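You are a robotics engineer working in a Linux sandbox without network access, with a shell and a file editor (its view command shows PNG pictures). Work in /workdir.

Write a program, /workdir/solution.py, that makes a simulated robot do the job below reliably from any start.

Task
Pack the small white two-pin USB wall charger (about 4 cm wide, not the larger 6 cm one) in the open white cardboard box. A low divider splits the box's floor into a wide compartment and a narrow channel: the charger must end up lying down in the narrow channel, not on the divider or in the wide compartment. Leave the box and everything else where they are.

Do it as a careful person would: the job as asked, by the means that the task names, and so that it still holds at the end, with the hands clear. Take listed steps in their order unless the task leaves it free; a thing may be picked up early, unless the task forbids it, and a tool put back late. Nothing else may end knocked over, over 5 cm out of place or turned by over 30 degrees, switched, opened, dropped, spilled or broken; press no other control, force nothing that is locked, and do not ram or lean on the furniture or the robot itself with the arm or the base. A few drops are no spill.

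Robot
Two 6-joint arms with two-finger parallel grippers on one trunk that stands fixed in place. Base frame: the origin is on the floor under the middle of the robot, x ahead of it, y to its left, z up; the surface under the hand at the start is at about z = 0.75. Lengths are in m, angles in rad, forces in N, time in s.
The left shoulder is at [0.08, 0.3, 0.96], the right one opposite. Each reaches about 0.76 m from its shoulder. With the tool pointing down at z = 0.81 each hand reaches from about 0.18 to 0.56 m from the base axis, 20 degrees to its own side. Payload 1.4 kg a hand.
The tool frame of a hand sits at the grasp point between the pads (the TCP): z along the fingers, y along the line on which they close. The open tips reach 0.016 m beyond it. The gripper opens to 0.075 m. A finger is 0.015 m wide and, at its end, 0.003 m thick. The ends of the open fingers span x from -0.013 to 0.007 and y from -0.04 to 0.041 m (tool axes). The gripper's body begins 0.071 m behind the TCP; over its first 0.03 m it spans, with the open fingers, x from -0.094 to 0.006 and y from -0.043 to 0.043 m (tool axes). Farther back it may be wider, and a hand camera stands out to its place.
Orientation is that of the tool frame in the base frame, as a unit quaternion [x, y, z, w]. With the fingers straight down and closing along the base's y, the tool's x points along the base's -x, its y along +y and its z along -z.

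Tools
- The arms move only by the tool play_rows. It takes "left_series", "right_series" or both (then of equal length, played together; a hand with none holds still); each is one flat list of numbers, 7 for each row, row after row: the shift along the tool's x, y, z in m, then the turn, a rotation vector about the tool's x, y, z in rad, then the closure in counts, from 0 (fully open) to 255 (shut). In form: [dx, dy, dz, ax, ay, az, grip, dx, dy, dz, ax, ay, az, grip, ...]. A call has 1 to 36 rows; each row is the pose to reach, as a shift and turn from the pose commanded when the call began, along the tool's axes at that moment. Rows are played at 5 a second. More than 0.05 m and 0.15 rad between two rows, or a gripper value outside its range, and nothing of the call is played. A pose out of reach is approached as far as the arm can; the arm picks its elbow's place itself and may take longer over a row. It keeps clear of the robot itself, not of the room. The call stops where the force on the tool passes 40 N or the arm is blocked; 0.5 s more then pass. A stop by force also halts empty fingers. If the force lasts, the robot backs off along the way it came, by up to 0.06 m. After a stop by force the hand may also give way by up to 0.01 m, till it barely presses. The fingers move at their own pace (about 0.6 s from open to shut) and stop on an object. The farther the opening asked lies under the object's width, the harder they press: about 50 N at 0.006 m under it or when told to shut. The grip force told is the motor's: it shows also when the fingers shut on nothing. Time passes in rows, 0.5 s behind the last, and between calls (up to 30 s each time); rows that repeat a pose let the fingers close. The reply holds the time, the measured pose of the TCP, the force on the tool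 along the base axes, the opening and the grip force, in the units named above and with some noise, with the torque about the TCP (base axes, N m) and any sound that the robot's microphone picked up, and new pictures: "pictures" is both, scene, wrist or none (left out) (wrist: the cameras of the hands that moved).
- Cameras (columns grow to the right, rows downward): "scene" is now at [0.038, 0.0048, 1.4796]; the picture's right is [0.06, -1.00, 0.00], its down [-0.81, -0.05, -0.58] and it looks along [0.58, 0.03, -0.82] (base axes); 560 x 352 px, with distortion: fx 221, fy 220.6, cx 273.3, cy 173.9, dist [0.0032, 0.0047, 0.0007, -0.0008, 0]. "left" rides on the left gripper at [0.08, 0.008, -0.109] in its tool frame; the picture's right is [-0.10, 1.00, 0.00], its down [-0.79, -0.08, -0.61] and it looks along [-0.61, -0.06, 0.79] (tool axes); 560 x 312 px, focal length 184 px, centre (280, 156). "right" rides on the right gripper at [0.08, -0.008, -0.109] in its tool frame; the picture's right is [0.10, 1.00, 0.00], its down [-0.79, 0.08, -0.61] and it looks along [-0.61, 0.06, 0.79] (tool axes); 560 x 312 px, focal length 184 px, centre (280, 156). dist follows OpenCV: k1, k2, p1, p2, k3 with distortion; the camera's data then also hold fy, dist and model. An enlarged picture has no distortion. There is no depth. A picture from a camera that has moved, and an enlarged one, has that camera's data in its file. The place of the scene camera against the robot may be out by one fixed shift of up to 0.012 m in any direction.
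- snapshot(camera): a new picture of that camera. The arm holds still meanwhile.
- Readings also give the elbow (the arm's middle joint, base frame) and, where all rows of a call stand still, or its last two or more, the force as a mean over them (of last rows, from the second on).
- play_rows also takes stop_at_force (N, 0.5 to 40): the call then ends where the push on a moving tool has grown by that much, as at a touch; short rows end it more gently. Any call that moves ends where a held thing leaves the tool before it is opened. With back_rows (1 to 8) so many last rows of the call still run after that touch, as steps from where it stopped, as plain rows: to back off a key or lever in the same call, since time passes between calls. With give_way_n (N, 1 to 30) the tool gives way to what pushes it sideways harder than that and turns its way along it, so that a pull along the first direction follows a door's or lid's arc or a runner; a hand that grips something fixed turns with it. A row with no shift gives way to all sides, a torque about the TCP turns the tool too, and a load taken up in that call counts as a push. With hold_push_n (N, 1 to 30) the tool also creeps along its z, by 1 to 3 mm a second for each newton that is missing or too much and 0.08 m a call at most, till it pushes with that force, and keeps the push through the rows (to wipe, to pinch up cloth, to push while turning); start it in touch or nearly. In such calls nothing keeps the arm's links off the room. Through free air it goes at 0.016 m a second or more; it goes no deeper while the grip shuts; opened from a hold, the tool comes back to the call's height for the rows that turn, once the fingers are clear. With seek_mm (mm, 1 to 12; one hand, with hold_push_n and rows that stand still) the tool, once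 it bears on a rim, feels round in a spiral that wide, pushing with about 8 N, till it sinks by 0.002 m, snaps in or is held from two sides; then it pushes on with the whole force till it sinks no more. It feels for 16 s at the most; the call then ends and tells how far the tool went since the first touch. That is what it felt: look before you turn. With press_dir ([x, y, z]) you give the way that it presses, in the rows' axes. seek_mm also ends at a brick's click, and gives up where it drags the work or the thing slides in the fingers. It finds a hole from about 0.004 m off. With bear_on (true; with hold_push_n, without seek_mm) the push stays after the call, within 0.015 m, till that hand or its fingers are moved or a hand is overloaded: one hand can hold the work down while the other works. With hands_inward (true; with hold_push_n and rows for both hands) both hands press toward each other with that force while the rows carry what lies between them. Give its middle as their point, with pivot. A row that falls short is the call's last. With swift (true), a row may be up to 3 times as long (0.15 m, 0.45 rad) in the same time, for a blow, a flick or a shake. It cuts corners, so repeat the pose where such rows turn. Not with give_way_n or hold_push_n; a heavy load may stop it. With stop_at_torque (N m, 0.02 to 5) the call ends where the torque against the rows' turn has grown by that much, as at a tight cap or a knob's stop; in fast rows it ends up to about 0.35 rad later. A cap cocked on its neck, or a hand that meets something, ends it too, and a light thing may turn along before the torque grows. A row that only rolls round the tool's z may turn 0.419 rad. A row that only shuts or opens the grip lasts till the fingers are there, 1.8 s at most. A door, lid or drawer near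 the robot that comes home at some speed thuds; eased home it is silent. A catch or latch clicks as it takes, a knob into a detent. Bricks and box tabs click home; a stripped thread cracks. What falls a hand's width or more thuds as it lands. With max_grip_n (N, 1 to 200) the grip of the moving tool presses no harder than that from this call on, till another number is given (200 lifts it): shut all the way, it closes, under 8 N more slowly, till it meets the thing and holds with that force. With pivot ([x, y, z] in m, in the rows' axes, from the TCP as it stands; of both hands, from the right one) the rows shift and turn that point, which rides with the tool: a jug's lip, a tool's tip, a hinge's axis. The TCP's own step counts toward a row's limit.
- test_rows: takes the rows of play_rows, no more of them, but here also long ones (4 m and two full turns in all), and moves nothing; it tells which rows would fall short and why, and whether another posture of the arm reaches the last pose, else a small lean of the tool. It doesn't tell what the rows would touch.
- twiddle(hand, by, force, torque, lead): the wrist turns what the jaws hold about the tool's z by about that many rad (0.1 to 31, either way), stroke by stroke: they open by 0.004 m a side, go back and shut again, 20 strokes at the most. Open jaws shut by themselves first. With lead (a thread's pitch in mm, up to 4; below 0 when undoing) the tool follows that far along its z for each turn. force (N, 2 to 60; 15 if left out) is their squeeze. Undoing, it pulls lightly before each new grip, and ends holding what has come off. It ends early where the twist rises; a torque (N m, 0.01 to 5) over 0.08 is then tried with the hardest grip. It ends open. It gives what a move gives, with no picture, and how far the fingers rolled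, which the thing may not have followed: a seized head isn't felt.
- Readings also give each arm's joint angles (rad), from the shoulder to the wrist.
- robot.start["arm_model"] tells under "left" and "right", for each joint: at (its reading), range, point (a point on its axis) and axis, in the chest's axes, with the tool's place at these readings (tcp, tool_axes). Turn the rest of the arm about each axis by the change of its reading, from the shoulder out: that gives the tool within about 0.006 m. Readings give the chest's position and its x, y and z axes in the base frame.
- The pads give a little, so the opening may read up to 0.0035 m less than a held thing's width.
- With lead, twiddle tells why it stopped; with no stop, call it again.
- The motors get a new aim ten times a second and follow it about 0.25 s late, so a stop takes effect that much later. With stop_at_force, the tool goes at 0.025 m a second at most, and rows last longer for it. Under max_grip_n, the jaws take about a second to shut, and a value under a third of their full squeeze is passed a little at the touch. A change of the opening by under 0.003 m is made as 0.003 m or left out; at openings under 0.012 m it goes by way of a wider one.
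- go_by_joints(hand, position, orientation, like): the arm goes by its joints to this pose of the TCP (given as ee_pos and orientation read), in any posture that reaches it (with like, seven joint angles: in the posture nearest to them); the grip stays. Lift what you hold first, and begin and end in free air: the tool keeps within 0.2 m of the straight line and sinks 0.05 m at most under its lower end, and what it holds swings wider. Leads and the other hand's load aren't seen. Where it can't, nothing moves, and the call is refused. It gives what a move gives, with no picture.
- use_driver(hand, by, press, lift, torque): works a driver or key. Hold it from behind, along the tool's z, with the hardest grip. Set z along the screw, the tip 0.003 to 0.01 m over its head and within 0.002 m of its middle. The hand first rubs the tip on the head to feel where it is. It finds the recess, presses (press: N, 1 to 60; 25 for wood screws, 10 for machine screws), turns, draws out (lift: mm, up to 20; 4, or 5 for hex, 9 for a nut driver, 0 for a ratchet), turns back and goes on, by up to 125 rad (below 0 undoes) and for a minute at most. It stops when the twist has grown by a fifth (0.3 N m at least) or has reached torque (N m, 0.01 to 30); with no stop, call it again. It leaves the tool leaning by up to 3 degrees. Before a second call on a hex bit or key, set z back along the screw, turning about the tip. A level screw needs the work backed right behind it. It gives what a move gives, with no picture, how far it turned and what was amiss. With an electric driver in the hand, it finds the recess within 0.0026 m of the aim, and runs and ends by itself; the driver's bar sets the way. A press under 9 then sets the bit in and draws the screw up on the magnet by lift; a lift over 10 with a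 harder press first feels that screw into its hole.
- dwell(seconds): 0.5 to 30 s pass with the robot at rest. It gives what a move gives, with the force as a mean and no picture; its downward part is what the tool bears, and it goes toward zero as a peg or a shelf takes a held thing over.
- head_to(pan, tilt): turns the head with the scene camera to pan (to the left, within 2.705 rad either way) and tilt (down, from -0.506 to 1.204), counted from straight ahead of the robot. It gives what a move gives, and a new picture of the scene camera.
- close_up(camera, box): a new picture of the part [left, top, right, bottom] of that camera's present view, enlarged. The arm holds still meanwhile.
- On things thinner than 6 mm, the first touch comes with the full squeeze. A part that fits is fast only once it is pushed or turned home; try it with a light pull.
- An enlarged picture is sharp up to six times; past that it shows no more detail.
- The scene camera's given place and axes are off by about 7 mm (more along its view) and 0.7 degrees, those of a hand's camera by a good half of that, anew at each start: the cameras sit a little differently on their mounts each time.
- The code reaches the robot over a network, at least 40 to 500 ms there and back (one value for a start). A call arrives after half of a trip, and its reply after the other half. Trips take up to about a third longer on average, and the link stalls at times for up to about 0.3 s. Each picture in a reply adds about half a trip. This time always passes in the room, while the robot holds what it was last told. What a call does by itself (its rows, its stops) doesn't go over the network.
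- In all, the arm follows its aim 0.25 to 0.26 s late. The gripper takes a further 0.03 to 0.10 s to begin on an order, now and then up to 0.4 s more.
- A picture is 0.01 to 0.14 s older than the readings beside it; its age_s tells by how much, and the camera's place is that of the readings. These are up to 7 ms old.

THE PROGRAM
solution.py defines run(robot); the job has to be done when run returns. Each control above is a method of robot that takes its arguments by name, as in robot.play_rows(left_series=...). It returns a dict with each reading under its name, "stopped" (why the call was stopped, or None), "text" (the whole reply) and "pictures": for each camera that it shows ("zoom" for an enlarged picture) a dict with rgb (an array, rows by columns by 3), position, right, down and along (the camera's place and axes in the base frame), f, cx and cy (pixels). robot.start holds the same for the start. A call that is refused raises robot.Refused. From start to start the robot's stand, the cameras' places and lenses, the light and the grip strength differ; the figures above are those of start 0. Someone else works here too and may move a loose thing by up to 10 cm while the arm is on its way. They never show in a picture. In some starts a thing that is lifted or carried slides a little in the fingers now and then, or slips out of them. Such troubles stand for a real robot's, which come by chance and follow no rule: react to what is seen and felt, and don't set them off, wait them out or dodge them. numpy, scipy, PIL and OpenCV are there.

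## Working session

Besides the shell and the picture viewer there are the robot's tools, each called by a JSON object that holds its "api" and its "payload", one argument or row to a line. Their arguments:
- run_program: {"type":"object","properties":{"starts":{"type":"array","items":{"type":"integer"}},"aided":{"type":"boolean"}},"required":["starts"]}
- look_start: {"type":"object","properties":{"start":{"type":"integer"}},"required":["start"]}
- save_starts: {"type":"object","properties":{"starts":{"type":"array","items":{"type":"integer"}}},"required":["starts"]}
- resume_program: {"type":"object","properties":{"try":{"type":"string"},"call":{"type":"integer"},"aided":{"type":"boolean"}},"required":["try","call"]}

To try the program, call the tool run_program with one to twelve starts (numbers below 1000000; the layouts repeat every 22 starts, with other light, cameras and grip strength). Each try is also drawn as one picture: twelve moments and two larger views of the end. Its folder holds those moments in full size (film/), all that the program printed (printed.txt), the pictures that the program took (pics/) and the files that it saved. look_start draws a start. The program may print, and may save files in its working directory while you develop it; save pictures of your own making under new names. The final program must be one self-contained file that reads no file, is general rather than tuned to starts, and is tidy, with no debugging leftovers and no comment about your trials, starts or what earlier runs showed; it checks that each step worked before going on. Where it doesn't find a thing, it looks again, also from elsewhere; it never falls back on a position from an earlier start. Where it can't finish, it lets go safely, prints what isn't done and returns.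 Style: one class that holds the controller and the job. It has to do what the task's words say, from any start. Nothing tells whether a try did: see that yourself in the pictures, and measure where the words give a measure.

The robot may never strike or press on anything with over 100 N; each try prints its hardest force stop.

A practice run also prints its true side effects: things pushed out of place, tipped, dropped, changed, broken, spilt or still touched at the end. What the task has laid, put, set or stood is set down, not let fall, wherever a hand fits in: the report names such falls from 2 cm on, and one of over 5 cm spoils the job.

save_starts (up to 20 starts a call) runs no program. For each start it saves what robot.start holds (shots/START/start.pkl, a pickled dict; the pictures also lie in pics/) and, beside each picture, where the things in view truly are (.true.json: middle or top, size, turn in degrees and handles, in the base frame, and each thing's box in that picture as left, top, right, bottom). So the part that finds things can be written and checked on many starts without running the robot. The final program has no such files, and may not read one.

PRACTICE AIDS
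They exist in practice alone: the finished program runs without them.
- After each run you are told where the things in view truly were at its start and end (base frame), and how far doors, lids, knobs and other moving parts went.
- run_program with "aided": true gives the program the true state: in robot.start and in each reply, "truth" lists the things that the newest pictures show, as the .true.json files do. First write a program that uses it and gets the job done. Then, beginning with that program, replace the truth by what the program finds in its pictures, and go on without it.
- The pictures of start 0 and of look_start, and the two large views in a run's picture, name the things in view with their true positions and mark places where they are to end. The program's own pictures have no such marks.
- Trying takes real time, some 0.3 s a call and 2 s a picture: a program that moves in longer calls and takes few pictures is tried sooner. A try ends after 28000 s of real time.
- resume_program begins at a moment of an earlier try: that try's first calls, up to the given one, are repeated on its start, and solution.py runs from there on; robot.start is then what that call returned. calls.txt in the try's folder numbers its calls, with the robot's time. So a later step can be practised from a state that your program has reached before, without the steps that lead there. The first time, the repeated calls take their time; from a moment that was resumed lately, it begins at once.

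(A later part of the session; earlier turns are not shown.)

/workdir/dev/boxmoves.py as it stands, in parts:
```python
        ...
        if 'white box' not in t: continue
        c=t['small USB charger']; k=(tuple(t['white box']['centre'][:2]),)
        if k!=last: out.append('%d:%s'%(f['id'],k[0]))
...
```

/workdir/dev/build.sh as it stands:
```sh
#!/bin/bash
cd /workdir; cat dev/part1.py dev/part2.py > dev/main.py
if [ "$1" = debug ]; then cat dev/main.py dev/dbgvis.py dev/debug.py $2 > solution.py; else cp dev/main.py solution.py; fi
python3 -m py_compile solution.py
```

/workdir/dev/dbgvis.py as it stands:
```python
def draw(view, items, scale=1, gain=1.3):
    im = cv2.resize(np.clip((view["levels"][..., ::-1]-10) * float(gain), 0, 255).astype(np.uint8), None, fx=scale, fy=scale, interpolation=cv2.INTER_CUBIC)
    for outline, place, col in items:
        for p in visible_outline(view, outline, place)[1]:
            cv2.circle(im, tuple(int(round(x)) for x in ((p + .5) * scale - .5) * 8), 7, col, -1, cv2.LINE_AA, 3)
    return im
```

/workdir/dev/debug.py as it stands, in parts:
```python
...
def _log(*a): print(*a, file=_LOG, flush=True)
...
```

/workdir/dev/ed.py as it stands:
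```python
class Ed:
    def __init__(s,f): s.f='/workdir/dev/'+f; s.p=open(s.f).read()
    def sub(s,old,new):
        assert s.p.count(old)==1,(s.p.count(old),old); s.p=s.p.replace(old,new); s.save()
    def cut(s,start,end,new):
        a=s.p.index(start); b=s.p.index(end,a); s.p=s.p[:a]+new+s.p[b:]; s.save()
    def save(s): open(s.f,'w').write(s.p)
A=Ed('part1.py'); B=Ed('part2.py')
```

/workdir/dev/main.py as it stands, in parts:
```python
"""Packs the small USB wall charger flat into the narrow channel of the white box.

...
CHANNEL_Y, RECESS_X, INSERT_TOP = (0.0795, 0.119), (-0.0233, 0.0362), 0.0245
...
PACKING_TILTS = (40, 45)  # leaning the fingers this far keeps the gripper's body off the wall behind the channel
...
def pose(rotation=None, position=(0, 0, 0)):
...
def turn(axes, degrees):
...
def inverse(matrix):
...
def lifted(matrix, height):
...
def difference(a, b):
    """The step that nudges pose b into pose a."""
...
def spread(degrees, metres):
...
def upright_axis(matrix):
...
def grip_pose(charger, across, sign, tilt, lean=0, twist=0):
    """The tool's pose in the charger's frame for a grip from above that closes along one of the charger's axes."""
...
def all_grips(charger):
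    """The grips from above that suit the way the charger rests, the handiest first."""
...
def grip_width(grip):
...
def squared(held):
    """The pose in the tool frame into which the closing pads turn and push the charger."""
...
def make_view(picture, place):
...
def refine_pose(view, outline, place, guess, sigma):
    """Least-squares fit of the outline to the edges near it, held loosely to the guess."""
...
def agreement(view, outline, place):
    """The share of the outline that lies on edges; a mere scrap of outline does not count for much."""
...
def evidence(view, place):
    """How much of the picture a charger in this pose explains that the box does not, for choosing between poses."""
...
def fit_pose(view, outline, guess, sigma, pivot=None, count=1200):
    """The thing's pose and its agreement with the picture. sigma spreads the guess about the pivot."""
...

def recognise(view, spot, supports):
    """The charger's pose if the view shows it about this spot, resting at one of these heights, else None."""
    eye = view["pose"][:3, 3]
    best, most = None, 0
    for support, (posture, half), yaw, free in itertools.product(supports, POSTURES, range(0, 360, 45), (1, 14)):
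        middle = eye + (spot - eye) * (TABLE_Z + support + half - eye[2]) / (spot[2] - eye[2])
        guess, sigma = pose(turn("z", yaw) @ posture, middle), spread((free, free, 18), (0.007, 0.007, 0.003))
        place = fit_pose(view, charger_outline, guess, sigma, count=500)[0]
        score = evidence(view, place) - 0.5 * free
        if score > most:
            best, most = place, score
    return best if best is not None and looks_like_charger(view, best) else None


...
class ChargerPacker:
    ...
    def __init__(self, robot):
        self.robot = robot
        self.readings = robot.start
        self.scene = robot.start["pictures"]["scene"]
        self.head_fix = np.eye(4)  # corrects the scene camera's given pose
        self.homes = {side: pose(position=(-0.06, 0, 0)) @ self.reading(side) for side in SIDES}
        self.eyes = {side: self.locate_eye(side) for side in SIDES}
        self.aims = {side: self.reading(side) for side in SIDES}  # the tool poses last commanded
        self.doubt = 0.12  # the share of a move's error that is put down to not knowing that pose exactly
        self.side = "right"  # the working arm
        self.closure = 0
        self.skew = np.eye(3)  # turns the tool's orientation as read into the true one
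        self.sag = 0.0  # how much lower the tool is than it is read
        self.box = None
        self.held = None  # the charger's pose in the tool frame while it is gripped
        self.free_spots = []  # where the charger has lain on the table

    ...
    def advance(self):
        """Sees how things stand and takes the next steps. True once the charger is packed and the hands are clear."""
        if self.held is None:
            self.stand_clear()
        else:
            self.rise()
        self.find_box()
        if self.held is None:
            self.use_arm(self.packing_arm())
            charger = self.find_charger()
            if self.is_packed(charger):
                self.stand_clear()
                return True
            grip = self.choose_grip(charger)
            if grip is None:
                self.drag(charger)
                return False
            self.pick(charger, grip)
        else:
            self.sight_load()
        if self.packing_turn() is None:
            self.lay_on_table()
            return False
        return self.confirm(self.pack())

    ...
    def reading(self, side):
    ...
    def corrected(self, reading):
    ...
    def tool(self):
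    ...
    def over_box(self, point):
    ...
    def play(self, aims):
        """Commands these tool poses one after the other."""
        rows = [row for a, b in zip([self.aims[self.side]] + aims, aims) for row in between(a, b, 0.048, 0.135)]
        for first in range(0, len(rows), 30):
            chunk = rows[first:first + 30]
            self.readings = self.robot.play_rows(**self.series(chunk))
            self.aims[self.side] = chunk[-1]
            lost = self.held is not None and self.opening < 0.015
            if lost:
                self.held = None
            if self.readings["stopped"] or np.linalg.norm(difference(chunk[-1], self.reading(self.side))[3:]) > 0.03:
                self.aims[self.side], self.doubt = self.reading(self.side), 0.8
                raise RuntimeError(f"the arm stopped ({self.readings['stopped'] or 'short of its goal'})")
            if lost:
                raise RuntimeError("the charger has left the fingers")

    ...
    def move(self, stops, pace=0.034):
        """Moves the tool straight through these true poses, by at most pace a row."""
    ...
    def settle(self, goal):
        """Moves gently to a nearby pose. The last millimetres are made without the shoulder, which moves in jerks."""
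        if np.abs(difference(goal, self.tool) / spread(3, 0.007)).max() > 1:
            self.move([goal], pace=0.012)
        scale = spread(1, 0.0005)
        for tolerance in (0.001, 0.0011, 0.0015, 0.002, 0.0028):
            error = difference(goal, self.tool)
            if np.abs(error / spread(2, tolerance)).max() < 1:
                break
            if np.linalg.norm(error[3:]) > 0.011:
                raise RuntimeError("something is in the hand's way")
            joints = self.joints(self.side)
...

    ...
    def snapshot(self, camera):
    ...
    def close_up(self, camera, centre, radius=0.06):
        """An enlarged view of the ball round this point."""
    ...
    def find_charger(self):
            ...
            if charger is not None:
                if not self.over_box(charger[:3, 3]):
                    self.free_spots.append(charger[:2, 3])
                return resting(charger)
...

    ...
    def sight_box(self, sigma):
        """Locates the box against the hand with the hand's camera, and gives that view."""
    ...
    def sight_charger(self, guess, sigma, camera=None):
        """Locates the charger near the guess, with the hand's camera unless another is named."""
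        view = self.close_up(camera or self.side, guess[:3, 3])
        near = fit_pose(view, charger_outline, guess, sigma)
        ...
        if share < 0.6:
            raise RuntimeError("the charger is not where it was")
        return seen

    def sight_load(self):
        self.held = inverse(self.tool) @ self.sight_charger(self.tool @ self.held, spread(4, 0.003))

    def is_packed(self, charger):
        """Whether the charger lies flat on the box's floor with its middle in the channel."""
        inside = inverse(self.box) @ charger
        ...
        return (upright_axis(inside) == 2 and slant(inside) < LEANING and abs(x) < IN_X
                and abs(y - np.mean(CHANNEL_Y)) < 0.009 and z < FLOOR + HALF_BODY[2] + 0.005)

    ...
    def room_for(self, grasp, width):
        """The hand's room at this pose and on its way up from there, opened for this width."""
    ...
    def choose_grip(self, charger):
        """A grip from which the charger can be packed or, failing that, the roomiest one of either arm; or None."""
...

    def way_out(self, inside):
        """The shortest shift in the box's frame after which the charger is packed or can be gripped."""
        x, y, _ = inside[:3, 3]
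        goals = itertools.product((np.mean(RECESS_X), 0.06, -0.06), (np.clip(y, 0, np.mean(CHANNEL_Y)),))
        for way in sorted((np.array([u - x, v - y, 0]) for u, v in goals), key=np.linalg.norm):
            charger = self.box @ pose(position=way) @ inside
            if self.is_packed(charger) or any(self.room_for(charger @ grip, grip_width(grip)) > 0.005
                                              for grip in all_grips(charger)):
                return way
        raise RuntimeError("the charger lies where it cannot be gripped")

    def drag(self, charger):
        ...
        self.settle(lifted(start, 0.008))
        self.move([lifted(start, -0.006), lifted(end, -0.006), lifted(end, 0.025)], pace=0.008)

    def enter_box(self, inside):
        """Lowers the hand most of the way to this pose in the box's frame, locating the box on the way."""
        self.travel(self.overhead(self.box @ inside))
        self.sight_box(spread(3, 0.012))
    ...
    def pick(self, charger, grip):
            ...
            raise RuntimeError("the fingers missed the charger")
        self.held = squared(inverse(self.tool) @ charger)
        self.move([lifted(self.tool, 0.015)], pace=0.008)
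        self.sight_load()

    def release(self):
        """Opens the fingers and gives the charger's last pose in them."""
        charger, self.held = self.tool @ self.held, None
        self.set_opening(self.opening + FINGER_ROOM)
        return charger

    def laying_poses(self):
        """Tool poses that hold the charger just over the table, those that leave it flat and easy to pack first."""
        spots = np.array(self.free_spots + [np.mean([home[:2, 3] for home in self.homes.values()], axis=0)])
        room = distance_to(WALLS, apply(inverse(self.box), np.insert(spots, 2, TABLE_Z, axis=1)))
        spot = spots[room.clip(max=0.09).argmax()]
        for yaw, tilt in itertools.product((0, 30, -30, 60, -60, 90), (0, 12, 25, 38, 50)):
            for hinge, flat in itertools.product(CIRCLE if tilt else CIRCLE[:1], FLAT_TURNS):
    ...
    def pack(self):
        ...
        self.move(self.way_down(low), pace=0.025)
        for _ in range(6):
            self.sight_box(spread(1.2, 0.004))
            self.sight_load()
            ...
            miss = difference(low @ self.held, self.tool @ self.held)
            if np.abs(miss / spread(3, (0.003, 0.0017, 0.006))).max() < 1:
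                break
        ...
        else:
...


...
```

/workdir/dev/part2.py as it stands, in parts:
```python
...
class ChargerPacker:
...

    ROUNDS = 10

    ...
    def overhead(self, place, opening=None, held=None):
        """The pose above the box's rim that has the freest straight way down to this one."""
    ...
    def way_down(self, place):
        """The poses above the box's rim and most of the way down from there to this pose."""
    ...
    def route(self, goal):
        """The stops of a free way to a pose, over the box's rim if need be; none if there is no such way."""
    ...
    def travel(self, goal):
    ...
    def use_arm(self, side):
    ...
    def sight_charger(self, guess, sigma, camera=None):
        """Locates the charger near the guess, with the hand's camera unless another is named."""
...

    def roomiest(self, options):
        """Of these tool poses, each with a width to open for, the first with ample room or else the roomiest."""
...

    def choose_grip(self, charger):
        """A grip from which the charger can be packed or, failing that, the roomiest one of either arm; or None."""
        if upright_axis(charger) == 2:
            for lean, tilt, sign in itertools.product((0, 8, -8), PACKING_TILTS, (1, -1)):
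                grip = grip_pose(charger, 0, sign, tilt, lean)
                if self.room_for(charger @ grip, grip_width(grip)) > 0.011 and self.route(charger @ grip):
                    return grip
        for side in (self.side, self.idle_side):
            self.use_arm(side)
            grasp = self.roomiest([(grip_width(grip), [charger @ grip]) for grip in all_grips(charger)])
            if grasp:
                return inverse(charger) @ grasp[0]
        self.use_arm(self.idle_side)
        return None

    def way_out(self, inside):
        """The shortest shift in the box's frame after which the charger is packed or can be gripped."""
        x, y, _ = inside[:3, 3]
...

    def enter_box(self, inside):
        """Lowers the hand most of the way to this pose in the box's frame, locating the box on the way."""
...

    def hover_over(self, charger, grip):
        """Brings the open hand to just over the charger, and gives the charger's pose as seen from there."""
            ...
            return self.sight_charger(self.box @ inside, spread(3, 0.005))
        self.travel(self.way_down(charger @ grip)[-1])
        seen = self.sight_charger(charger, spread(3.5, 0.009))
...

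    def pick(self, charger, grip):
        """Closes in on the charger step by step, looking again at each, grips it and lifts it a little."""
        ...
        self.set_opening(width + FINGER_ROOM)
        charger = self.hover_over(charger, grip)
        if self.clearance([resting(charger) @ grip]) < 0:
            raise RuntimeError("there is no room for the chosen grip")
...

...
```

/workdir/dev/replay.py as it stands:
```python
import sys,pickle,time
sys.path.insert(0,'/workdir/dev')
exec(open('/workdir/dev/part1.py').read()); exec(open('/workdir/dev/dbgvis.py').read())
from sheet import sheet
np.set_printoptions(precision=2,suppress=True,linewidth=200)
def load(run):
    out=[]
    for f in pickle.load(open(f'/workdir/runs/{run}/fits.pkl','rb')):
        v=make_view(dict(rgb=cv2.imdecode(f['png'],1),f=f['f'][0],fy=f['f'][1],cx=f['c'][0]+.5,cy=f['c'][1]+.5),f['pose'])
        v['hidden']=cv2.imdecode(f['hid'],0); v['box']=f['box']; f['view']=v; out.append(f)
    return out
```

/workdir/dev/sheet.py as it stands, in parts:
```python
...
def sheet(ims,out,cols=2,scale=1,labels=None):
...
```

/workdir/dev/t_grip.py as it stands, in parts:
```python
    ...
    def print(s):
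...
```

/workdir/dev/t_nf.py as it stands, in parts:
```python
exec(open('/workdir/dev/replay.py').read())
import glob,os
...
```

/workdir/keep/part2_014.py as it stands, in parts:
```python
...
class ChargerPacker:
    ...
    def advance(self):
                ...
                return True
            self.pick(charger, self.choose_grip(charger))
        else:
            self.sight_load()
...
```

```bash
cd /workdir && cat > dev/t_load.py <<'EOF'
exec(open('/workdir/dev/replay.py').read())
import glob,os
def truth(T):
    c, b = T['small USB charger'], T['white box']
    P = pose(turn('z', c['yaw'] - 90) @ turn('y', 90 - c['tilt']), c['centre']) @ pose(None, [-.0095, 0, 0])
    return (inverse(pose(turn('z', b['yaw'] + 90), np.subtract(b['centre'], (0, 0, .075)))) @ P)
def sight(v,guess,sigma,m=14):
    near = fit_pose(v, charger_outline, guess, sigma)
    far = fit_pose(v, charger_outline, guess, sigma + spread(8, 0.006), count=3000)
    return far if far[1] > 0.7 and evidence(v, far[0]) > evidence(v, near[0]) + m else near
S=[(4,.003),(2,.0015),(1.5,.0008),(1,.0005)]
runs=sorted(os.path.basename(r) for pat in sys.argv[2:] for r in glob.glob('/workdir/runs/'+pat+'*') if os.path.exists(r+'/fits.pkl'))
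E=[]
for run in runs:
    if run=='018_start42': continue
    H=None; prev=None
    for f in pickle.load(open(f'/workdir/runs/{run}/fits.pkl','rb')):
        if f['name']!='cha': continue
        if round(np.degrees(f['sigma'][0]),1) not in (4,12) or round(np.degrees(f['sigma'][2]),1) not in (4,12): H=None; continue
        v=make_view(dict(rgb=cv2.imdecode(f['png'],1),f=f['f'][0],fy=f['f'][1],cx=f['c'][0]+.5,cy=f['c'][1]+.5),f['pose']); v['hidden']=cv2.imdecode(f['hid'],0); v['box']=f['box']
        if H is None: H=[inverse(v['pose'])@f['guess']]*len(S)
        R=[sight(v,v['pose']@h,spread(*s)) for h,s in zip(H,S)]; H=[inverse(v['pose'])@r[0] for r in R]
        t=truth(f['truth'])
        if abs(t[0,3])<.02 and .04<t[2,3]<.1 and t[1,3]>.07:
            e=[np.r_[(inverse(v['box'])@r[0]-t)[:3,3]*1e3,r[1]] for r in R]; E.append(e)
            if np.abs(e).max()>4 or min(r[1] for r in R)<.68: print(run,f['id'],*[x.round(1) for x in e],flush=True)
pickle.dump(E,open(sys.argv[1],'wb')); E=np.array(E); print(len(E)); print(E.mean(0)); print(E.std(0))
EOF
(python3 dev/t_load.py /tmp/l1.pkl 013 015 > /tmp/l1.txt 2>&1 &); python3 dev/t_load.py /tmp/l2.pkl 017 018; cat /tmp/l1.txt
```

```text
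018_start25 25 [20.1  5.4 -0.8  0.8] [18.8  4.8 -0.4  0.8] [19.9  7.  -1.1  0.8] [18.9  3.3  0.3  0.7]
018_start25 36 [19.7 -1.9 -0.5  0.9] [19.7 -1.8 -0.5  0.9] [19.7 -1.7 -0.6  0.9] [19.7 -1.6 -0.6  0.9]
018_start25 38 [18.4  0.2 -2.2  0.9] [18.4  0.2 -2.2  0.9] [18.4  0.3 -2.2  0.9] [18.4  0.4 -2.3  0.9]
018_start29 38 [ 1.4 -0.6 -1.3  0.7] [ 0.5  8.5 -6.9  0.8] [ 0.6  8.3 -6.9  0.8] [ 1.1 -0.4 -4.   0.8]
018_start29 40 [-0.5 -0.5 -1.6  0.8] [-1.6  9.1 -7.2  0.8] [-1.4  9.  -7.2  0.8] [-0.8  0.4 -4.6  0.9]
018_start29 42 [-0.6 -0.5 -1.9  0.8] [-1.5  9.7 -7.3  0.9] [-1.4  9.4 -7.6  0.9] [-1.   0.7 -4.9  0.9]
018_start29 44 [ 0.3  0.7 -2.3  0.8] [-0.7 10.5 -7.6  0.9] [-0.7 10.3 -7.8  0.9] [-0.2  1.7 -5.3  0.9]
018_start29 46 [-0.8 -0.2 -7.7  0.8] [-1.4 10.8 -7.7  0.8] [-1.3 10.4 -7.7  0.8] [-0.7  1.8 -5.2  0.9]
018_start29 48 [-3.9 -6.4 -6.8  0.7] [-2.4  9.6 -7.1  0.9] [-2.4  9.  -7.1  0.9] [-1.9  0.4 -4.5  0.9]
018_start29 53 [ 0.7 -0.1 -1.6  0.7] [ 0.5 -0.2 -1.6  0.7] [-1.6 11.5 -7.2  0.8] [ 0.2  0.4 -4.4  0.7]
018_start29 55 [-0.3 -0.6 -7.2  0.7] [-0.7  0.6 -1.4  0.8] [-2.7 12.  -7.8  0.8] [-1.1  1.6 -4.4  0.9]
018_start29 57 [-1.  -0.5 -1.1  0.8] [-1.1 -0.4 -1.1  0.8] [-3.1 10.8 -7.9  0.8] [-1.4  0.7 -4.3  0.9]
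018_start29 59 [-1.6 -2.4  1.2  0.8] [-1.6 -0.9 -0.9  0.8] [-3.4 10.4 -7.   0.7] [-1.9  0.3 -4.1  0.8]
018_start31 32 [21.9  3.8 -1.7  1. ] [22.1  4.5 -1.3  1. ] [22.3  4.7 -1.3  1. ] [22.3  4.7 -1.2  1. ]
018_start31 34 [20.7  3.2 -2.7  1. ] [20.7  3.7 -2.6  1. ] [20.8  3.8 -2.5  1. ] [20.8  3.8 -2.4  1. ]
42
[[ 1.97 -0.3  -1.65  0.88]
 [ 1.86  1.41 -2.1   0.89]
 [ 1.7   2.65 -2.77  0.88]
 [ 1.92  0.27 -2.03  0.89]]
[[6.77 1.69 1.71 0.08]
 [6.72 3.66 2.2  0.07]
 [6.9  4.5  2.68 0.07]
 [6.73 1.32 1.56 0.07]]
015_start25 57 [19.8 -1.5 -0.1  1. ] [19.8 -1.3 -0.2  1. ] [19.8 -1.3 -0.2  1. ] [19.8 -1.3 -0.2  1. ]
015_start25 59 [19.1 -0.3 -1.6  1. ] [19.1 -0.1 -1.6  1. ] [19.1 -0.  -1.7  1. ] [19.1  0.  -1.7  1. ]
015_start26 39 [18.3 -1.6 -0.4  0.9] [18.3 -1.6 -0.4  0.9] [18.3 -1.7 -0.4  0.9] [18.3 -1.8 -0.3  0.9]
015_start26 41 [17.5 -0.6 -1.6  0.9] [17.6 -0.6 -1.6  0.9] [17.6 -0.6 -1.6  0.9] [17.6 -0.7 -1.6  0.9]
015_start27 29 [ 1.1 -0.8  0.8  0.9] [ 1.  -0.7  1.   0.9] [-0.   4.2 -0.8  1. ] [ 1.2 -1.   0.8  0.9]
015_start27 31 [ 1.1  0.2 -1.8  1. ] [ 1.1  0.3 -1.8  1. ] [-0.1  5.5 -3.5  0.8] [ 1.1  0.5 -1.9  1. ]
015_start28 30 [21.  -1.  -0.8  0.8] [20.7 -0.7 -0.6  0.8] [20.7 -0.7 -0.6  0.9] [20.8 -0.9 -0.8  0.8]
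015_start28 32 [19.5  0.4 -1.9  0.9] [19.5  0.4 -1.9  0.9] [19.4  0.6 -1.9  0.9] [19.5  0.7 -2.   0.9]
18
[[ 6.66 -0.5  -1.13  0.9 ]
 [ 6.63 -0.55 -1.09  0.9 ]
 [ 6.55 -0.21 -1.21  0.9 ]
 [ 6.66 -0.88 -1.02  0.9 ]]
[[8.91 0.89 0.79 0.08]
 [8.88 0.91 0.82 0.07]
 [8.93 2.03 0.85 0.07]
 [8.88 0.93 0.79 0.07]]
```

```bash
cd /workdir && cat > /tmp/v.py <<'EOF'
exec(open('/workdir/dev/replay.py').read())
ims=[]
for f in load('018_start29'):
    if f['id'] in (38,44,46,48):
        v=f['view']; s=spread(4,.003)
        n=fit_pose(v,charger_outline,f['guess'],s)[0]; w=fit_pose(v,charger_outline,f['guess'],s+spread(8,.006),count=3000)[0]
        print(evidence(v,n),evidence(v,w),v['grain'])
        ims+= [draw(v,[]),draw(v,[(charger_outline,n,(0,0,255))]),draw(v,[(charger_outline,w,(0,0,255))])]
sheet(ims,'/tmp/s.png',3,1)
EOF
python3 /tmp/v.py
```

```text
49.10000000000001 59.80000000000001 0.015031527
58.10000000000001 54.800000000000004 0.016021429
36.75 35.55000000000001 0.015821926
26.950000000000017 27.950000000000017 0.014602582
```

View /tmp/s.png

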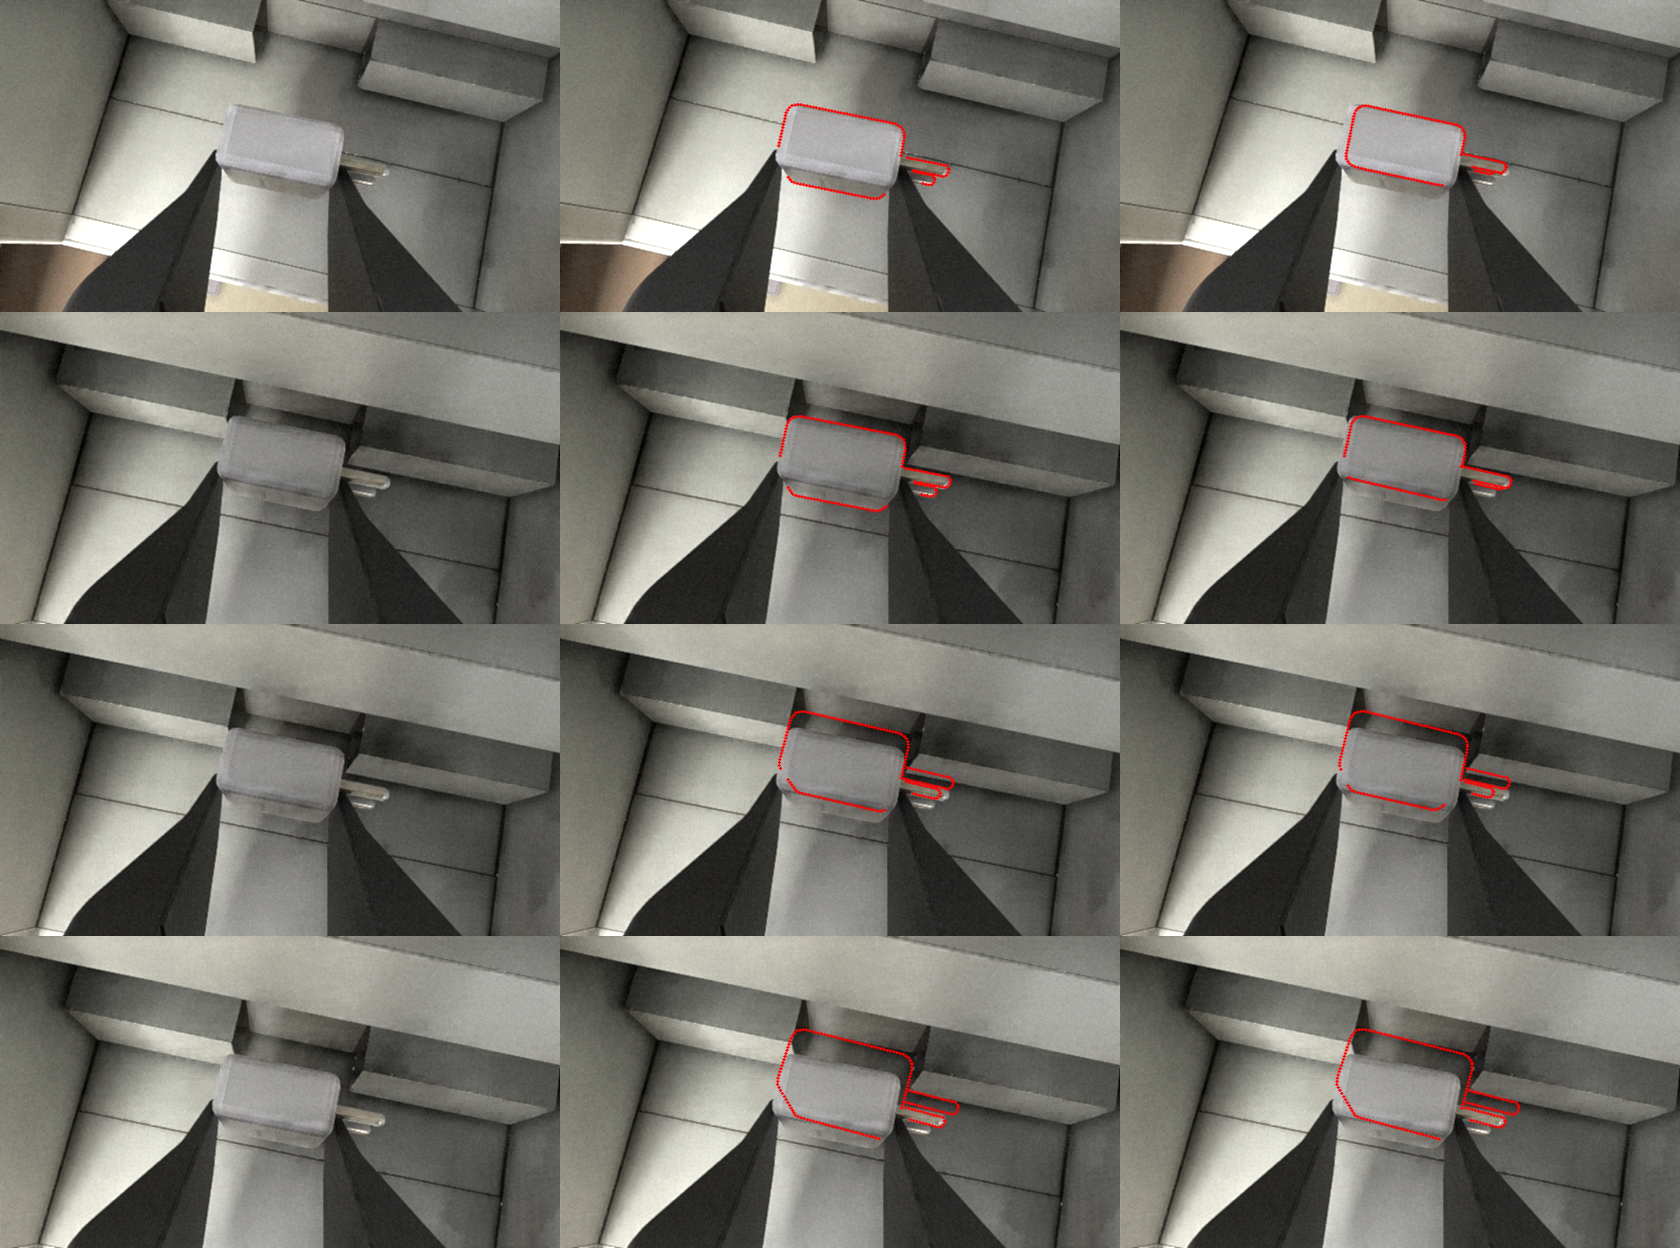

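```bash
cd /workdir && python3 - <<'EOF'
exec(open('/workdir/dev/ed.py').read())
A.sub('''def recognise(''','''def track(view, guess, sigma):
    """The charger's pose near the guess, or None. The farther off a pose is sought, the more it has to explain."""
    finds = [(refine_pose(view, charger_outline, guess, guess, sigma), 0.6, 0),
             (fit_pose(view, charger_outline, guess, sigma)[0], 0.6, 4),
             (fit_pose(view, charger_outline, guess, sigma + spread(8, 0.006), count=3000)[0], 0.7, 20)]
    scored = [(evidence(view, place) - handicap, place) for place, least, handicap in finds
              if agreement(view, charger_outline, place) > least]
    return max(scored, key=lambda entry: entry[0])[1] if scored else None


def recognise(''')
B.cut('''        view = self.close_up(camera or self.side, guess[:3, 3])''','''        return seen

    def sight_load''','''        seen = track(self.close_up(camera or self.side, guess[:3, 3]), guess, sigma)
        if seen is None:
            raise RuntimeError("the charger is not where it was")
''')
B.sub('''        for tolerance in (0.001, 0.0011, 0.0015, 0.002, 0.0028):
''','''        for attempt, tolerance in enumerate((0.001, 0.0011, 0.0015, 0.002, 0.0028)):
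''')
B.sub("if np.linalg.norm(error[3:]) > 0.011:","if attempt > 1 and np.linalg.norm(error[3:]) > 0.008:")
B.sub('''        for _ in range(6):
            self.sight_box(spread(1.2, 0.004))''','''        for tolerance in (0.0018, 0.0018, 0.0022, 0.0026, 0.003, 0.003):
            self.sight_box(spread(1.2, 0.004))''')
B.sub("spread(3, (0.003, 0.0017, 0.006))","spread(3, np.multiply((1.7, 1, 3), tolerance))")
B.sub('''            if self.readings["stopped"] or np.linalg.norm(difference(chunk[-1], self.reading(self.side))[3:]) > 0.03:
''','''            astray = np.linalg.norm(difference(chunk[-1], self.reading(self.side))[3:]) > 0.03
            if self.readings["stopped"] or astray or "would meet" in self.readings["text"]:
''')
B.sub('''        self.held = squared(inverse(self.tool) @ charger)
        self.move([lifted(self.tool, 0.015)], pace=0.008)
        self.sight_load()
''','''        self.held = squared(inverse(self.tool) @ charger)
        self.lift()
        self.sight_load()

    def lift(self):
        """Lifts the gripped charger a little, and puts it back if the box comes along."""
        grasp, depth = self.reading(self.side), self.tool[2, 3]
        self.move([lifted(self.tool, 0.03)], pace=0.01)
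        if self.over_box(grasp[:3, 3]):
            self.sight_box(spread(3, 0.012))
            if self.tool[2, 3] < depth + 0.01:
                self.move([self.corrected(grasp)], pace=0.008)
                self.release()
                self.sight_box(spread(3, 0.012))
                raise RuntimeError("the charger is jammed in the box")
''')
EOF
python3 - <<'EOF'
s=open('/workdir/dev/t_load.py').read()
a=s.index('def sight'); b=s.index('runs=')
s=s[:a]+'''def sight(v,g,s):
    p=track(v,g,s); p=g if p is None else p
    return p,agreement(v,charger_outline,p)
S=[(4,.003),(3,.002)]
'''+s[b:]
s=s.replace("E.append(e)","e=np.array(e); e[:,0]-=19*(e[:,0]>12); E.append(e)")
open('/workdir/dev/t_load.py','w').write(s)
EOF
(python3 dev/t_load.py /tmp/l1.pkl 013 015 010 > /tmp/l1.txt 2>&1 &); python3 dev/t_load.py /tmp/l2.pkl 017 018; sleep 5; cat /tmp/l1.txt
```

```text
018_start25 25 [ 1.1  5.4 -0.8  0.8] [1.6 3.5 1.5 0.8]
018_start31 32 [ 3.   3.5 -1.6  1. ] [ 3.   4.6 -1.9  1. ]
42
[[-0.24 -0.01 -1.34  0.88]
 [-0.22 -0.01 -1.29  0.88]]
[[1.01 1.33 0.64 0.07]
 [1.04 1.27 0.77 0.08]]
```

```bash
cd /workdir && cat /tmp/l1.txt; grep -n -A12 DROP runs/015_start32/dbg.txt | cut -c1-120; sed -n 25,45p runs/015_start32/calls.txt | cut -c1-100;  grep -n -A12 DROP runs/015_start29/dbg.txt | cut -c1-120; sed -n 18,36p runs/015_start29/calls.txt | cut -c1-100; grep -n -A9 DROP runs/018_start42/dbg.txt | cut -c1-120; sed -n 18,36p runs/018_start42/calls.txt | cut -c1-100
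```

```text
41:DROP 0.9300611188623975
42-t38.3 rows 2 [574.3  29.6 847.4] F [0.7, 0.5, 0.3] w 0.0572 0.0  
43-t39.9 rows 2 [574.2  29.7 847.4] F [-1.7, -0.9, -0.2] w 0.0 42.3  
44-t41.0 rows 1 [572.7  29.4 846.2] F [-3.6, -2.1, -0.3] w 0.0 42.4 stopped in row 1 (right hand): the force on the tool
45-> stand_clear
46-> travel
47-t47.3 rows 25 [ 338.7 -294.8  874.4] F [0.2, -0.2, 1.6] w 0.0 42.1  
48-    miss [ 0.7 -0.3  0. ][ 2.6  5.6 -7.5]
49-t49.1 rows 2 [ 337.1 -293.9  872. ] F [-2.1, -1.1, 0.1] w 0.0749 0.0  
50-> find_box
51-  fit 10 box 0.96 [-0.3 -0.1 -0. ][-3.1 16.4  1. ] 
52-  fit 10 box 0.77 [-0.2 -0.1  0.1][-2.6 16.9  0.5] 
53-> find_charger
25 50.4 s head_to
26 53.0 s head_to
27 53.5 s close_up
28 57.0 s close_up
29 61.0 s close_up
30 70.2 s play_rows
31 70.5 s snapshot
32 71.5 s close_up
33 80.1 s close_up
34 89.6 s play_rows
35 90.0 s snapshot
36 90.9 s close_up
37 105.0 s play_rows
38 114.6 s play_rows
39 118.8 s play_rows
40 119.2 s snapshot
41 122.0 s play_rows
42 122.3 s snapshot
43 124.7 s play_rows
44 125.7 s play_rows
45 126.9 s play_rows
37:DROP -0.6395711221645677
38-t36.8 rows 2 [523.7  23.  954.4] F [-2.9, -1.8, -0.3] w 0.057 0.0  ['heard: thud']
39-t38.6 rows 2 [523.7  23.  954.4] F [-3.9, -1.6, -1.3] w 0.0 44.2  
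40-t39.9 rows 1 [523.4  23.4 954.4] F [-1.1, -1.6, -0.6] w 0.0 44.1 stopped in row 1 (right hand): the force on the tool
41-> stand_clear
42-> travel
43-t45.3 rows 21 [ 341.  -298.1  877. ] F [-3.1, -1.1, 1.6] w 0.0 44.5  
44-    miss [ 0.5 -0.4  0.4][ 7.1 -0.2 -4.6]
45-t47.1 rows 2 [ 340.2 -297.6  876. ] F [-0.6, -1.0, 0.1] w 0.075 0.0  
46-> find_box
47-  fit 9 box 0.98 [-0.3 -0.1 -0.5][-5.1 13.5 -1.4] 
48-  fit 9 box 0.76 [-0.1 -0.1 -0.5][-4.6 14.2 -2.1] 
49-> find_charger
18 38.6 s play_rows
19 39.9 s play_rows
20 45.3 s play_rows
21 47.1 s play_rows
22 48.5 s head_to
23 51.2 s head_to
24 51.9 s close_up
25 56.0 s close_up
26 60.5 s close_up
27 70.2 s play_rows
28 70.7 s snapshot
29 71.8 s close_up
30 80.5 s close_up
31 90.2 s play_rows
32 90.6 s snapshot
33 91.7 s close_up
34 99.8 s close_up
35 108.9 s play_rows
36 109.4 s snapshot
46:DROP 0.3543196823391579
47-t45.2 rows 2 [572.8 -14.  920.9] F [-8.0, -2.2, -1.5] w 0.0572 0.1  ['heard: thud']
48-t47.0 rows 2 [572.9 -13.7 921.4] F [-7.3, -3.7, -0.5] w 0.0 42.1  
49-> stand_clear
50-> travel
51-t53.2 rows 23 [ 339.7 -301.7  893. ] F [0.6, -0.9, 1.4] w 0.0 42.6  
52-    miss [ 0.4  0.2 -0.1][ 1.6 -1.8  0.2]
53-t54.9 rows 2 [ 338.8 -300.5  891.7] F [-0.1, -0.4, 0.8] w 0.0744 0.1  
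54-> find_box
55-  fit 11 box 0.98 [-0.2 -0.1 -0.2][-3.1 -0.1 -1.7] 
18 33.3 s play_rows
19 34.6 s play_rows
20 35.0 s close_up
21 36.6 s test_rows
22 40.6 s play_rows
23 41.0 s snapshot
24 43.8 s play_rows
25 45.2 s play_rows
26 47.0 s play_rows
27 47.7 s test_rows
28 53.2 s play_rows
29 54.9 s play_rows
30 56.3 s head_to
31 58.9 s head_to
32 59.6 s close_up
33 64.2 s close_up
34 68.8 s close_up
35 74.9 s test_rows
36 79.6 s play_rows
```

```bash
cd /workdir && python3 - <<'EOF'
exec(open('/workdir/dev/ed.py').read())
B.sub('''            grip = self.choose_grip(charger)
''','''            grip = None if self.is_packed(charger, slack=0.025) else self.choose_grip(charger)
''')
B.sub("def is_packed(self, charger):","def is_packed(self, charger, slack=0.009):")
B.sub("np.mean(CHANNEL_Y)) < 0.009 and","np.mean(CHANNEL_Y)) < slack and")
B.sub('''with its middle in the channel."""''','''with its middle this near the channel's middle line."""''')
B.sub('''        self.free_spots = []''','''        self.box_slide = 0.0  # how far the box has gone along with a dragged charger
        self.free_spots = []''')
B.cut('    def way_out(','        raise RuntimeError("the charger lies where','''    def way_out(self, inside):
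        """A shift, in the box's frame, toward the nearest place where the charger is packed or can be gripped."""
        x, y, _ = inside[:3, 3]
        for goal in sorted((np.mean(RECESS_X), 0.06, -0.06), key=lambda goal: abs(goal - x)):
            way = np.array([goal - x, np.clip(y, 0, np.mean(CHANNEL_Y)) - y, 0])
            charger = self.box @ pose(position=way) @ inside
            if self.is_packed(charger) or any(self.room_for(charger @ grip, grip_width(grip)) > 0.005
                                              for grip in all_grips(charger)):
                return way / max(np.linalg.norm(way) / 0.035, 1)
''')
B.sub('''        if not self.over_box(charger[:3, 3]):
            raise RuntimeError("there is no room to grip the charger")''','''        if not self.over_box(charger[:3, 3]) or self.box_slide > 0.012:
            raise RuntimeError("the charger can be neither gripped nor dragged")''')
B.sub('''lifted(end, 0.025)], pace=0.008)
''','''lifted(end, 0.025)], pace=0.008)
        before = self.box
        self.sight_box(spread(2, 0.01))
        self.box_slide += np.linalg.norm(difference(self.box, before)[3:])
''')
EOF
cat > dev/sc_resume.py <<'EOF'


_run = run
def run(robot):
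    start = dict(robot.start); start['pictures'] = {c: robot.snapshot(camera=c)['pictures'][c] for c in ('scene', 'left', 'right')}
    _log(sorted(start))
    robot.start = start
    _run(robot)
def _setup(p):
    p.homes['right'] = p.reading('right'); p.doubt = .8
EOF
dev/build.sh debug dev/sc_resume.py; cat /tmp/l1.txt
```

```text
47
[[-0.23 -0.03 -1.41  0.89]
 [-0.22 -0.05 -1.4   0.9 ]]
[[1.1  1.19 0.76 0.06]
 [1.11 1.18 0.76 0.06]]
```

{"api": "resume_program", "payload": {
  "try": "015_start32",
  "call": 24,
  "aided": true
}}

```text
start 32: the program ran to its end; ended at 607 s after 178 calls; force stops 0; side effects: small USB charger was let fall 4 cm into its place; picture: runs/019_start32/film.png
truly, at the start (base frame, m): small USB charger middle [0.331, 0.05, 0.761], turned -90.0 degrees; narrow box compartment top [0.567, 0.049, 0.753], turned -93.0 degrees; white box middle [0.562, -0.05, 0.825], turned -93.0 degrees; thick USB cable middle [0.67, 0.166, 0.759]; battery charger cord middle [0.771, 0.202, 0.761]; cotton bud sachet middle [0.783, -0.181, 0.762], turned -34.0 degrees; battery charger middle [0.793, 0.119, 0.765], turned 178.0 degrees
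truly, at the end (base frame, m): small USB charger middle [0.578, 0.049, 0.773], turned -171.0 degrees; narrow box compartment top [0.567, 0.049, 0.753], turned -93.0 degrees; thick USB cable middle [0.67, 0.166, 0.759]; white box middle [0.562, -0.05, 0.825], turned -93.0 degrees; battery charger cord middle [0.771, 0.202, 0.761]; battery charger middle [0.793, 0.119, 0.765], turned 178.0 degrees
A step failed: the charger can be neither gripped nor dragged
A step failed: the charger can be neither gripped nor dragged
A step failed: the charger can be neither gripped nor dragged
A step failed: the charger can be neither gripped nor dragged
A step failed: the charger can be neither gripped nor dragged
A step failed: the charger can be neither gripped nor dragged
Not done: the charger was not seen lying in the narrow channel.
```

{"api": "resume_program", "payload": {
  "try": "018_start42",
  "call": 29,
  "aided": true
}}

```text
start 42: the program ran to its end; ended at 562 s after 176 calls; force stops 0; side effects: small charger was dropped, not set down; small USB charger was let fall 13 cm into its place; picture: runs/020_start42/film.png
truly, at the start (base frame, m): small USB charger middle [0.331, 0.0, 0.761], turned -90.0 degrees; narrow box compartment top [0.567, -0.001, 0.753], turned -93.0 degrees; white box middle [0.562, -0.1, 0.825], turned -93.0 degrees; thick USB cable middle [0.67, 0.116, 0.759]; battery charger cord middle [0.771, 0.152, 0.761]
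truly, at the end (base frame, m): small USB charger middle [0.569, 0.016, 0.765], turned 75.0 degrees; narrow box compartment top [0.567, -0.001, 0.753], turned -93.0 degrees; white box middle [0.563, -0.1, 0.825], turned -93.0 degrees; thick USB cable middle [0.67, 0.116, 0.759]; battery charger cord middle [0.771, 0.152, 0.761]
A step failed: the charger can be neither gripped nor dragged
A step failed: the charger can be neither gripped nor dragged
A step failed: the charger can be neither gripped nor dragged
A step failed: the charger can be neither gripped nor dragged
A step failed: the charger can be neither gripped nor dragged
Not done: the charger was not seen lying in the narrow channel.
```

```bash
cd /workdir && for r in 019_start32 020_start42; do sed -n '/> drag/,$p' runs/$r/dbg.txt | cut -c1-190 | awk '!/fit/ || $2!=last {print} {last=$2}' | head -22; done; ls runs/019_start32 | head -30
```

```text
> drag
t116.5 rows 2 [ 338.9 -293.7  866.6] F [0.0, -0.4, 1.0] w 0.0 42.3  
> travel
t127.7 rows 17 [581.5  18.8 961.5] F [-11.2, -6.5, -2.2] w 0.0 42.4  
    miss [ 0.1  0.  -0.1][-0.5  0.3  1.5]
  fit 12 box 0.99 [0.7 2.  0.9][-6.9  4.6 -4. ] 
t130.8 rows 7 [584.7  33.9 850.9] F [-1.1, -0.6, 1.5] w 0.0 42.8  
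    miss [-0.1  0.1  0.2][ 0.2 -0.7  2.4]
  fit 13 box 0.89 [-0.8  0.1 -0.3][-1.9 -0.3  4. ] 
t133.4 rows 4 [582.   41.5 813.6] F [-3.7, -1.8, 1.4] w 0.0 42.3  
    miss [-0.1  0.2  0.3][-2.6 -0.   0.5]
t134.3 rows 1 [583.2  39.8 811.8] F [3.8, 2.2, -0.8] w 0.0 42.6  
t135.4 rows 1 [583.3  42.2 810.9] F [1.4, 0.4, -0.7] w 0.0 42.1  
t136.4 rows 1 [583.2  40.4 810.2] F [-1.4, -1.0, -1.3] w 0.0 42.5  
t137.4 rows 1 [583.1  40.9 810.7] F [-1.0, -0.2, -0.4] w 0.0 42.3  
    settled [ 0.3 -0.5 -0.1][-1.5 -0.6 -2.4]
t140.3 rows 11 [618.6  39.7 826.7] F [-2.8, -0.4, -2.3] w 0.0 42.8  
    miss [-0.1  0.2 -0. ][-0.9  0.6 -3.4]
  fit 14 box 0.87 [-0.7  0.3  0.5][ 3.1 -4.1  3.2] 
< drag cpu 11.7
> stand_clear
> travel
> drag
t92.2 rows 2 [560.1 -64.3 953.2] F [-0.7, -0.9, -0.1] w 0.0 43.2  
> travel
t102.1 rows 8 [573.5  -7.7 961.1] F [8.6, 3.8, 1.4] w 0.0 42.8  
    miss [-0.3  0.4 -0.4][-0.2 -1.5 -3.6]
  fit 9 box 1.00 [ 0.  -1.   0.5][ 1.6 -7.4  5.8] 
t105.4 rows 7 [573.9  -1.7 854.3] F [-6.2, -3.0, 2.1] w 0.0 42.5  
    miss [-0.  -0.1 -0.2][ 1.2 -2.1  1.4]
  fit 10 box 0.86 [-1.   0.2 -0.1][-2.4  2.1  2.2] 
t108.2 rows 4 [572.6  11.1 812.2] F [2.5, 0.6, 0.6] w 0.0 42.4  
    miss [-0.  -0.4 -0. ][1.1 1.1 1.2]
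t109.3 rows 1 [570.3   7.2 808.6] F [1.1, 1.0, -1.9] w 0.0 42.2  
t110.5 rows 1 [572.1  11.2 811.7] F [1.8, -0.2, 0.1] w 0.0 42.3  
    settled [ 0.1 -0.2 -0.2][0.6 1.2 0.7]
t113.0 rows 8 [566.4  -2.3 826.4] F [0.4, -0.7, -1.8] w 0.0 42.0  
    miss [-0.1  0.   0. ][-0.2  1.3 -1.6]
  fit 11 box 0.87 [ 0.7 -0.2 -0.4][ 0.1 -0.1 -1. ] 
< drag cpu 8.2
> stand_clear
> travel
t120.1 rows 21 [ 338.8 -298.4  902.8] F [0.2, -0.7, 1.4] w 0.0 42.4  
    miss [0.2 0.2 0.1][-0.3  1.9 -0.3]
calls.txt
dbg.txt
film
film.png
fit001_la.jpg
fit002_la.jpg
fit003_box.jpg
fit004_cha.jpg
fit005_cha.jpg
fit006_cha.jpg
fit007_box.jpg
fit008_cha.jpg
fit009_cha.jpg
fit010_box.jpg
fit011_cha.jpg
fit012_box.jpg
fit013_box.jpg
fit014_box.jpg
fit015_box.jpg
fit016_cha.jpg
fit017_cha.jpg
fit018_cha.jpg
fit019_box.jpg
fit020_cha.jpg
fit021_box.jpg
fit022_box.jpg
fit023_box.jpg
fit024_box.jpg
fit025_cha.jpg
fit026_cha.jpg
```

```bash
cd /workdir && cp dev/part2.py keep/part2_withdrag.py && python3 - <<'EOF'
exec(open('/workdir/dev/ed.py').read())
B.cut('''            grip = None if self.is_packed(charger, slack''','''        else:
            self.sight_load()''','''            self.pick(charger, self.choose_grip(charger))
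''')
B.sub("def is_packed(self, charger, slack=0.009):","def is_packed(self, charger):")
B.sub("np.mean(CHANNEL_Y)) < slack and","np.mean(CHANNEL_Y)) < 0.009 and")
B.sub('''with its middle this near the channel's middle line."""''','''with its middle in the channel."""''')
B.sub('''        self.box_slide = 0.0  # how far the box has gone along with a dragged charger
''','')
B.cut('    def roomiest(','    def enter_box(','''    def choose_grip(self, charger):
        """A grip from which the charger can be packed or, failing that, the roomiest one of either arm."""
        if upright_axis(charger) == 2:
            for lean, tilt, sign in itertools.product((0, 8, -8), PACKING_TILTS, (1, -1)):
                grip = grip_pose(charger, 0, sign, tilt, lean)
                if self.room_for(charger @ grip, grip_width(grip)) > 0.011 and self.route(charger @ grip):
                    return grip
        grips = all_grips(charger)
        for side in (self.side, self.idle_side):
            self.use_arm(side)
            rooms = np.minimum([self.room_for(charger @ grip, grip_width(grip)) for grip in grips], 0.012)
            for k in np.argsort(-rooms, kind="stable")[:20]:
                if rooms[k] > 0.004 and self.route(charger @ grips[k]):
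                    return grips[k]
        raise RuntimeError("the charger lies where it cannot be gripped")

''')
B.cut('    def enter_box(','''        self.travel(self.way_down(charger @ grip)[-1])''','''    def hover_in_box(self, charger, grip):
        """Lowers the open hand to just over the charger in the box, and gives its pose as seen from there."""
        inside = inverse(self.box) @ charger
        self.travel(self.overhead(charger @ grip))
        self.sight_box(spread(3, 0.012))
        self.move(self.way_down(self.box @ inside @ grip), pace=0.025)
        self.sight_box(spread(1.5, 0.005))
        return self.sight_charger(self.box @ inside, spread(3, 0.005))

    def hover_on_table(self, charger, grip):
        """Brings the open hand to just over the charger on the table, and gives its pose as seen from there."""
''')
B.sub("        charger = self.hover_over(charger, grip)\n","""        hover = self.hover_in_box if self.over_box(charger[:3, 3]) else self.hover_on_table
        charger = hover(charger, grip)
""")
B.sub("ROUNDS = 10","ROUNDS = 8")
EOF
dev/build.sh debug dev/sc_resume.py
```

```text
(no output)
```

{"api": "resume_program", "payload": {
  "try": "018_start42",
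  "call": 29,
  "aided": true
}}

```text
start 42: the program ran to its end; ended at 564 s after 246 calls; force stops 0; side effects: packing box was pushed out of place; packing box is still touched; small charger was dropped, not set down; small USB charger was let fall 9 cm into its place; picture: runs/021_start42/film.png
truly, at the start (base frame, m): small USB charger middle [0.331, 0.0, 0.761], turned -90.0 degrees; narrow box compartment top [0.567, -0.001, 0.753], turned -93.0 degrees; white box middle [0.562, -0.1, 0.825], turned -93.0 degrees; thick USB cable middle [0.67, 0.116, 0.759]; battery charger cord middle [0.771, 0.152, 0.761]
truly, at the end (base frame, m): small USB charger middle [0.341, -0.063, 0.765], turned 87.0 degrees; narrow box compartment top [0.341, -0.08, 0.753], turned -93.0 degrees; white box middle [0.336, -0.179, 0.825], turned -93.0 degrees; thick USB cable middle [0.67, 0.116, 0.759]; battery charger cord middle [0.771, 0.152, 0.761]
A step failed: the charger is jammed in the box
A step failed: the charger is jammed in the box
A step failed: the charger is jammed in the box
A step failed: the charger is jammed in the box
A step failed: the charger is jammed in the box
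A step failed: the arm stopped (short of its goal)
A step failed: the box was not found
A step failed: the box was not found
Not done: the charger was not seen lying in the narrow channel.
```

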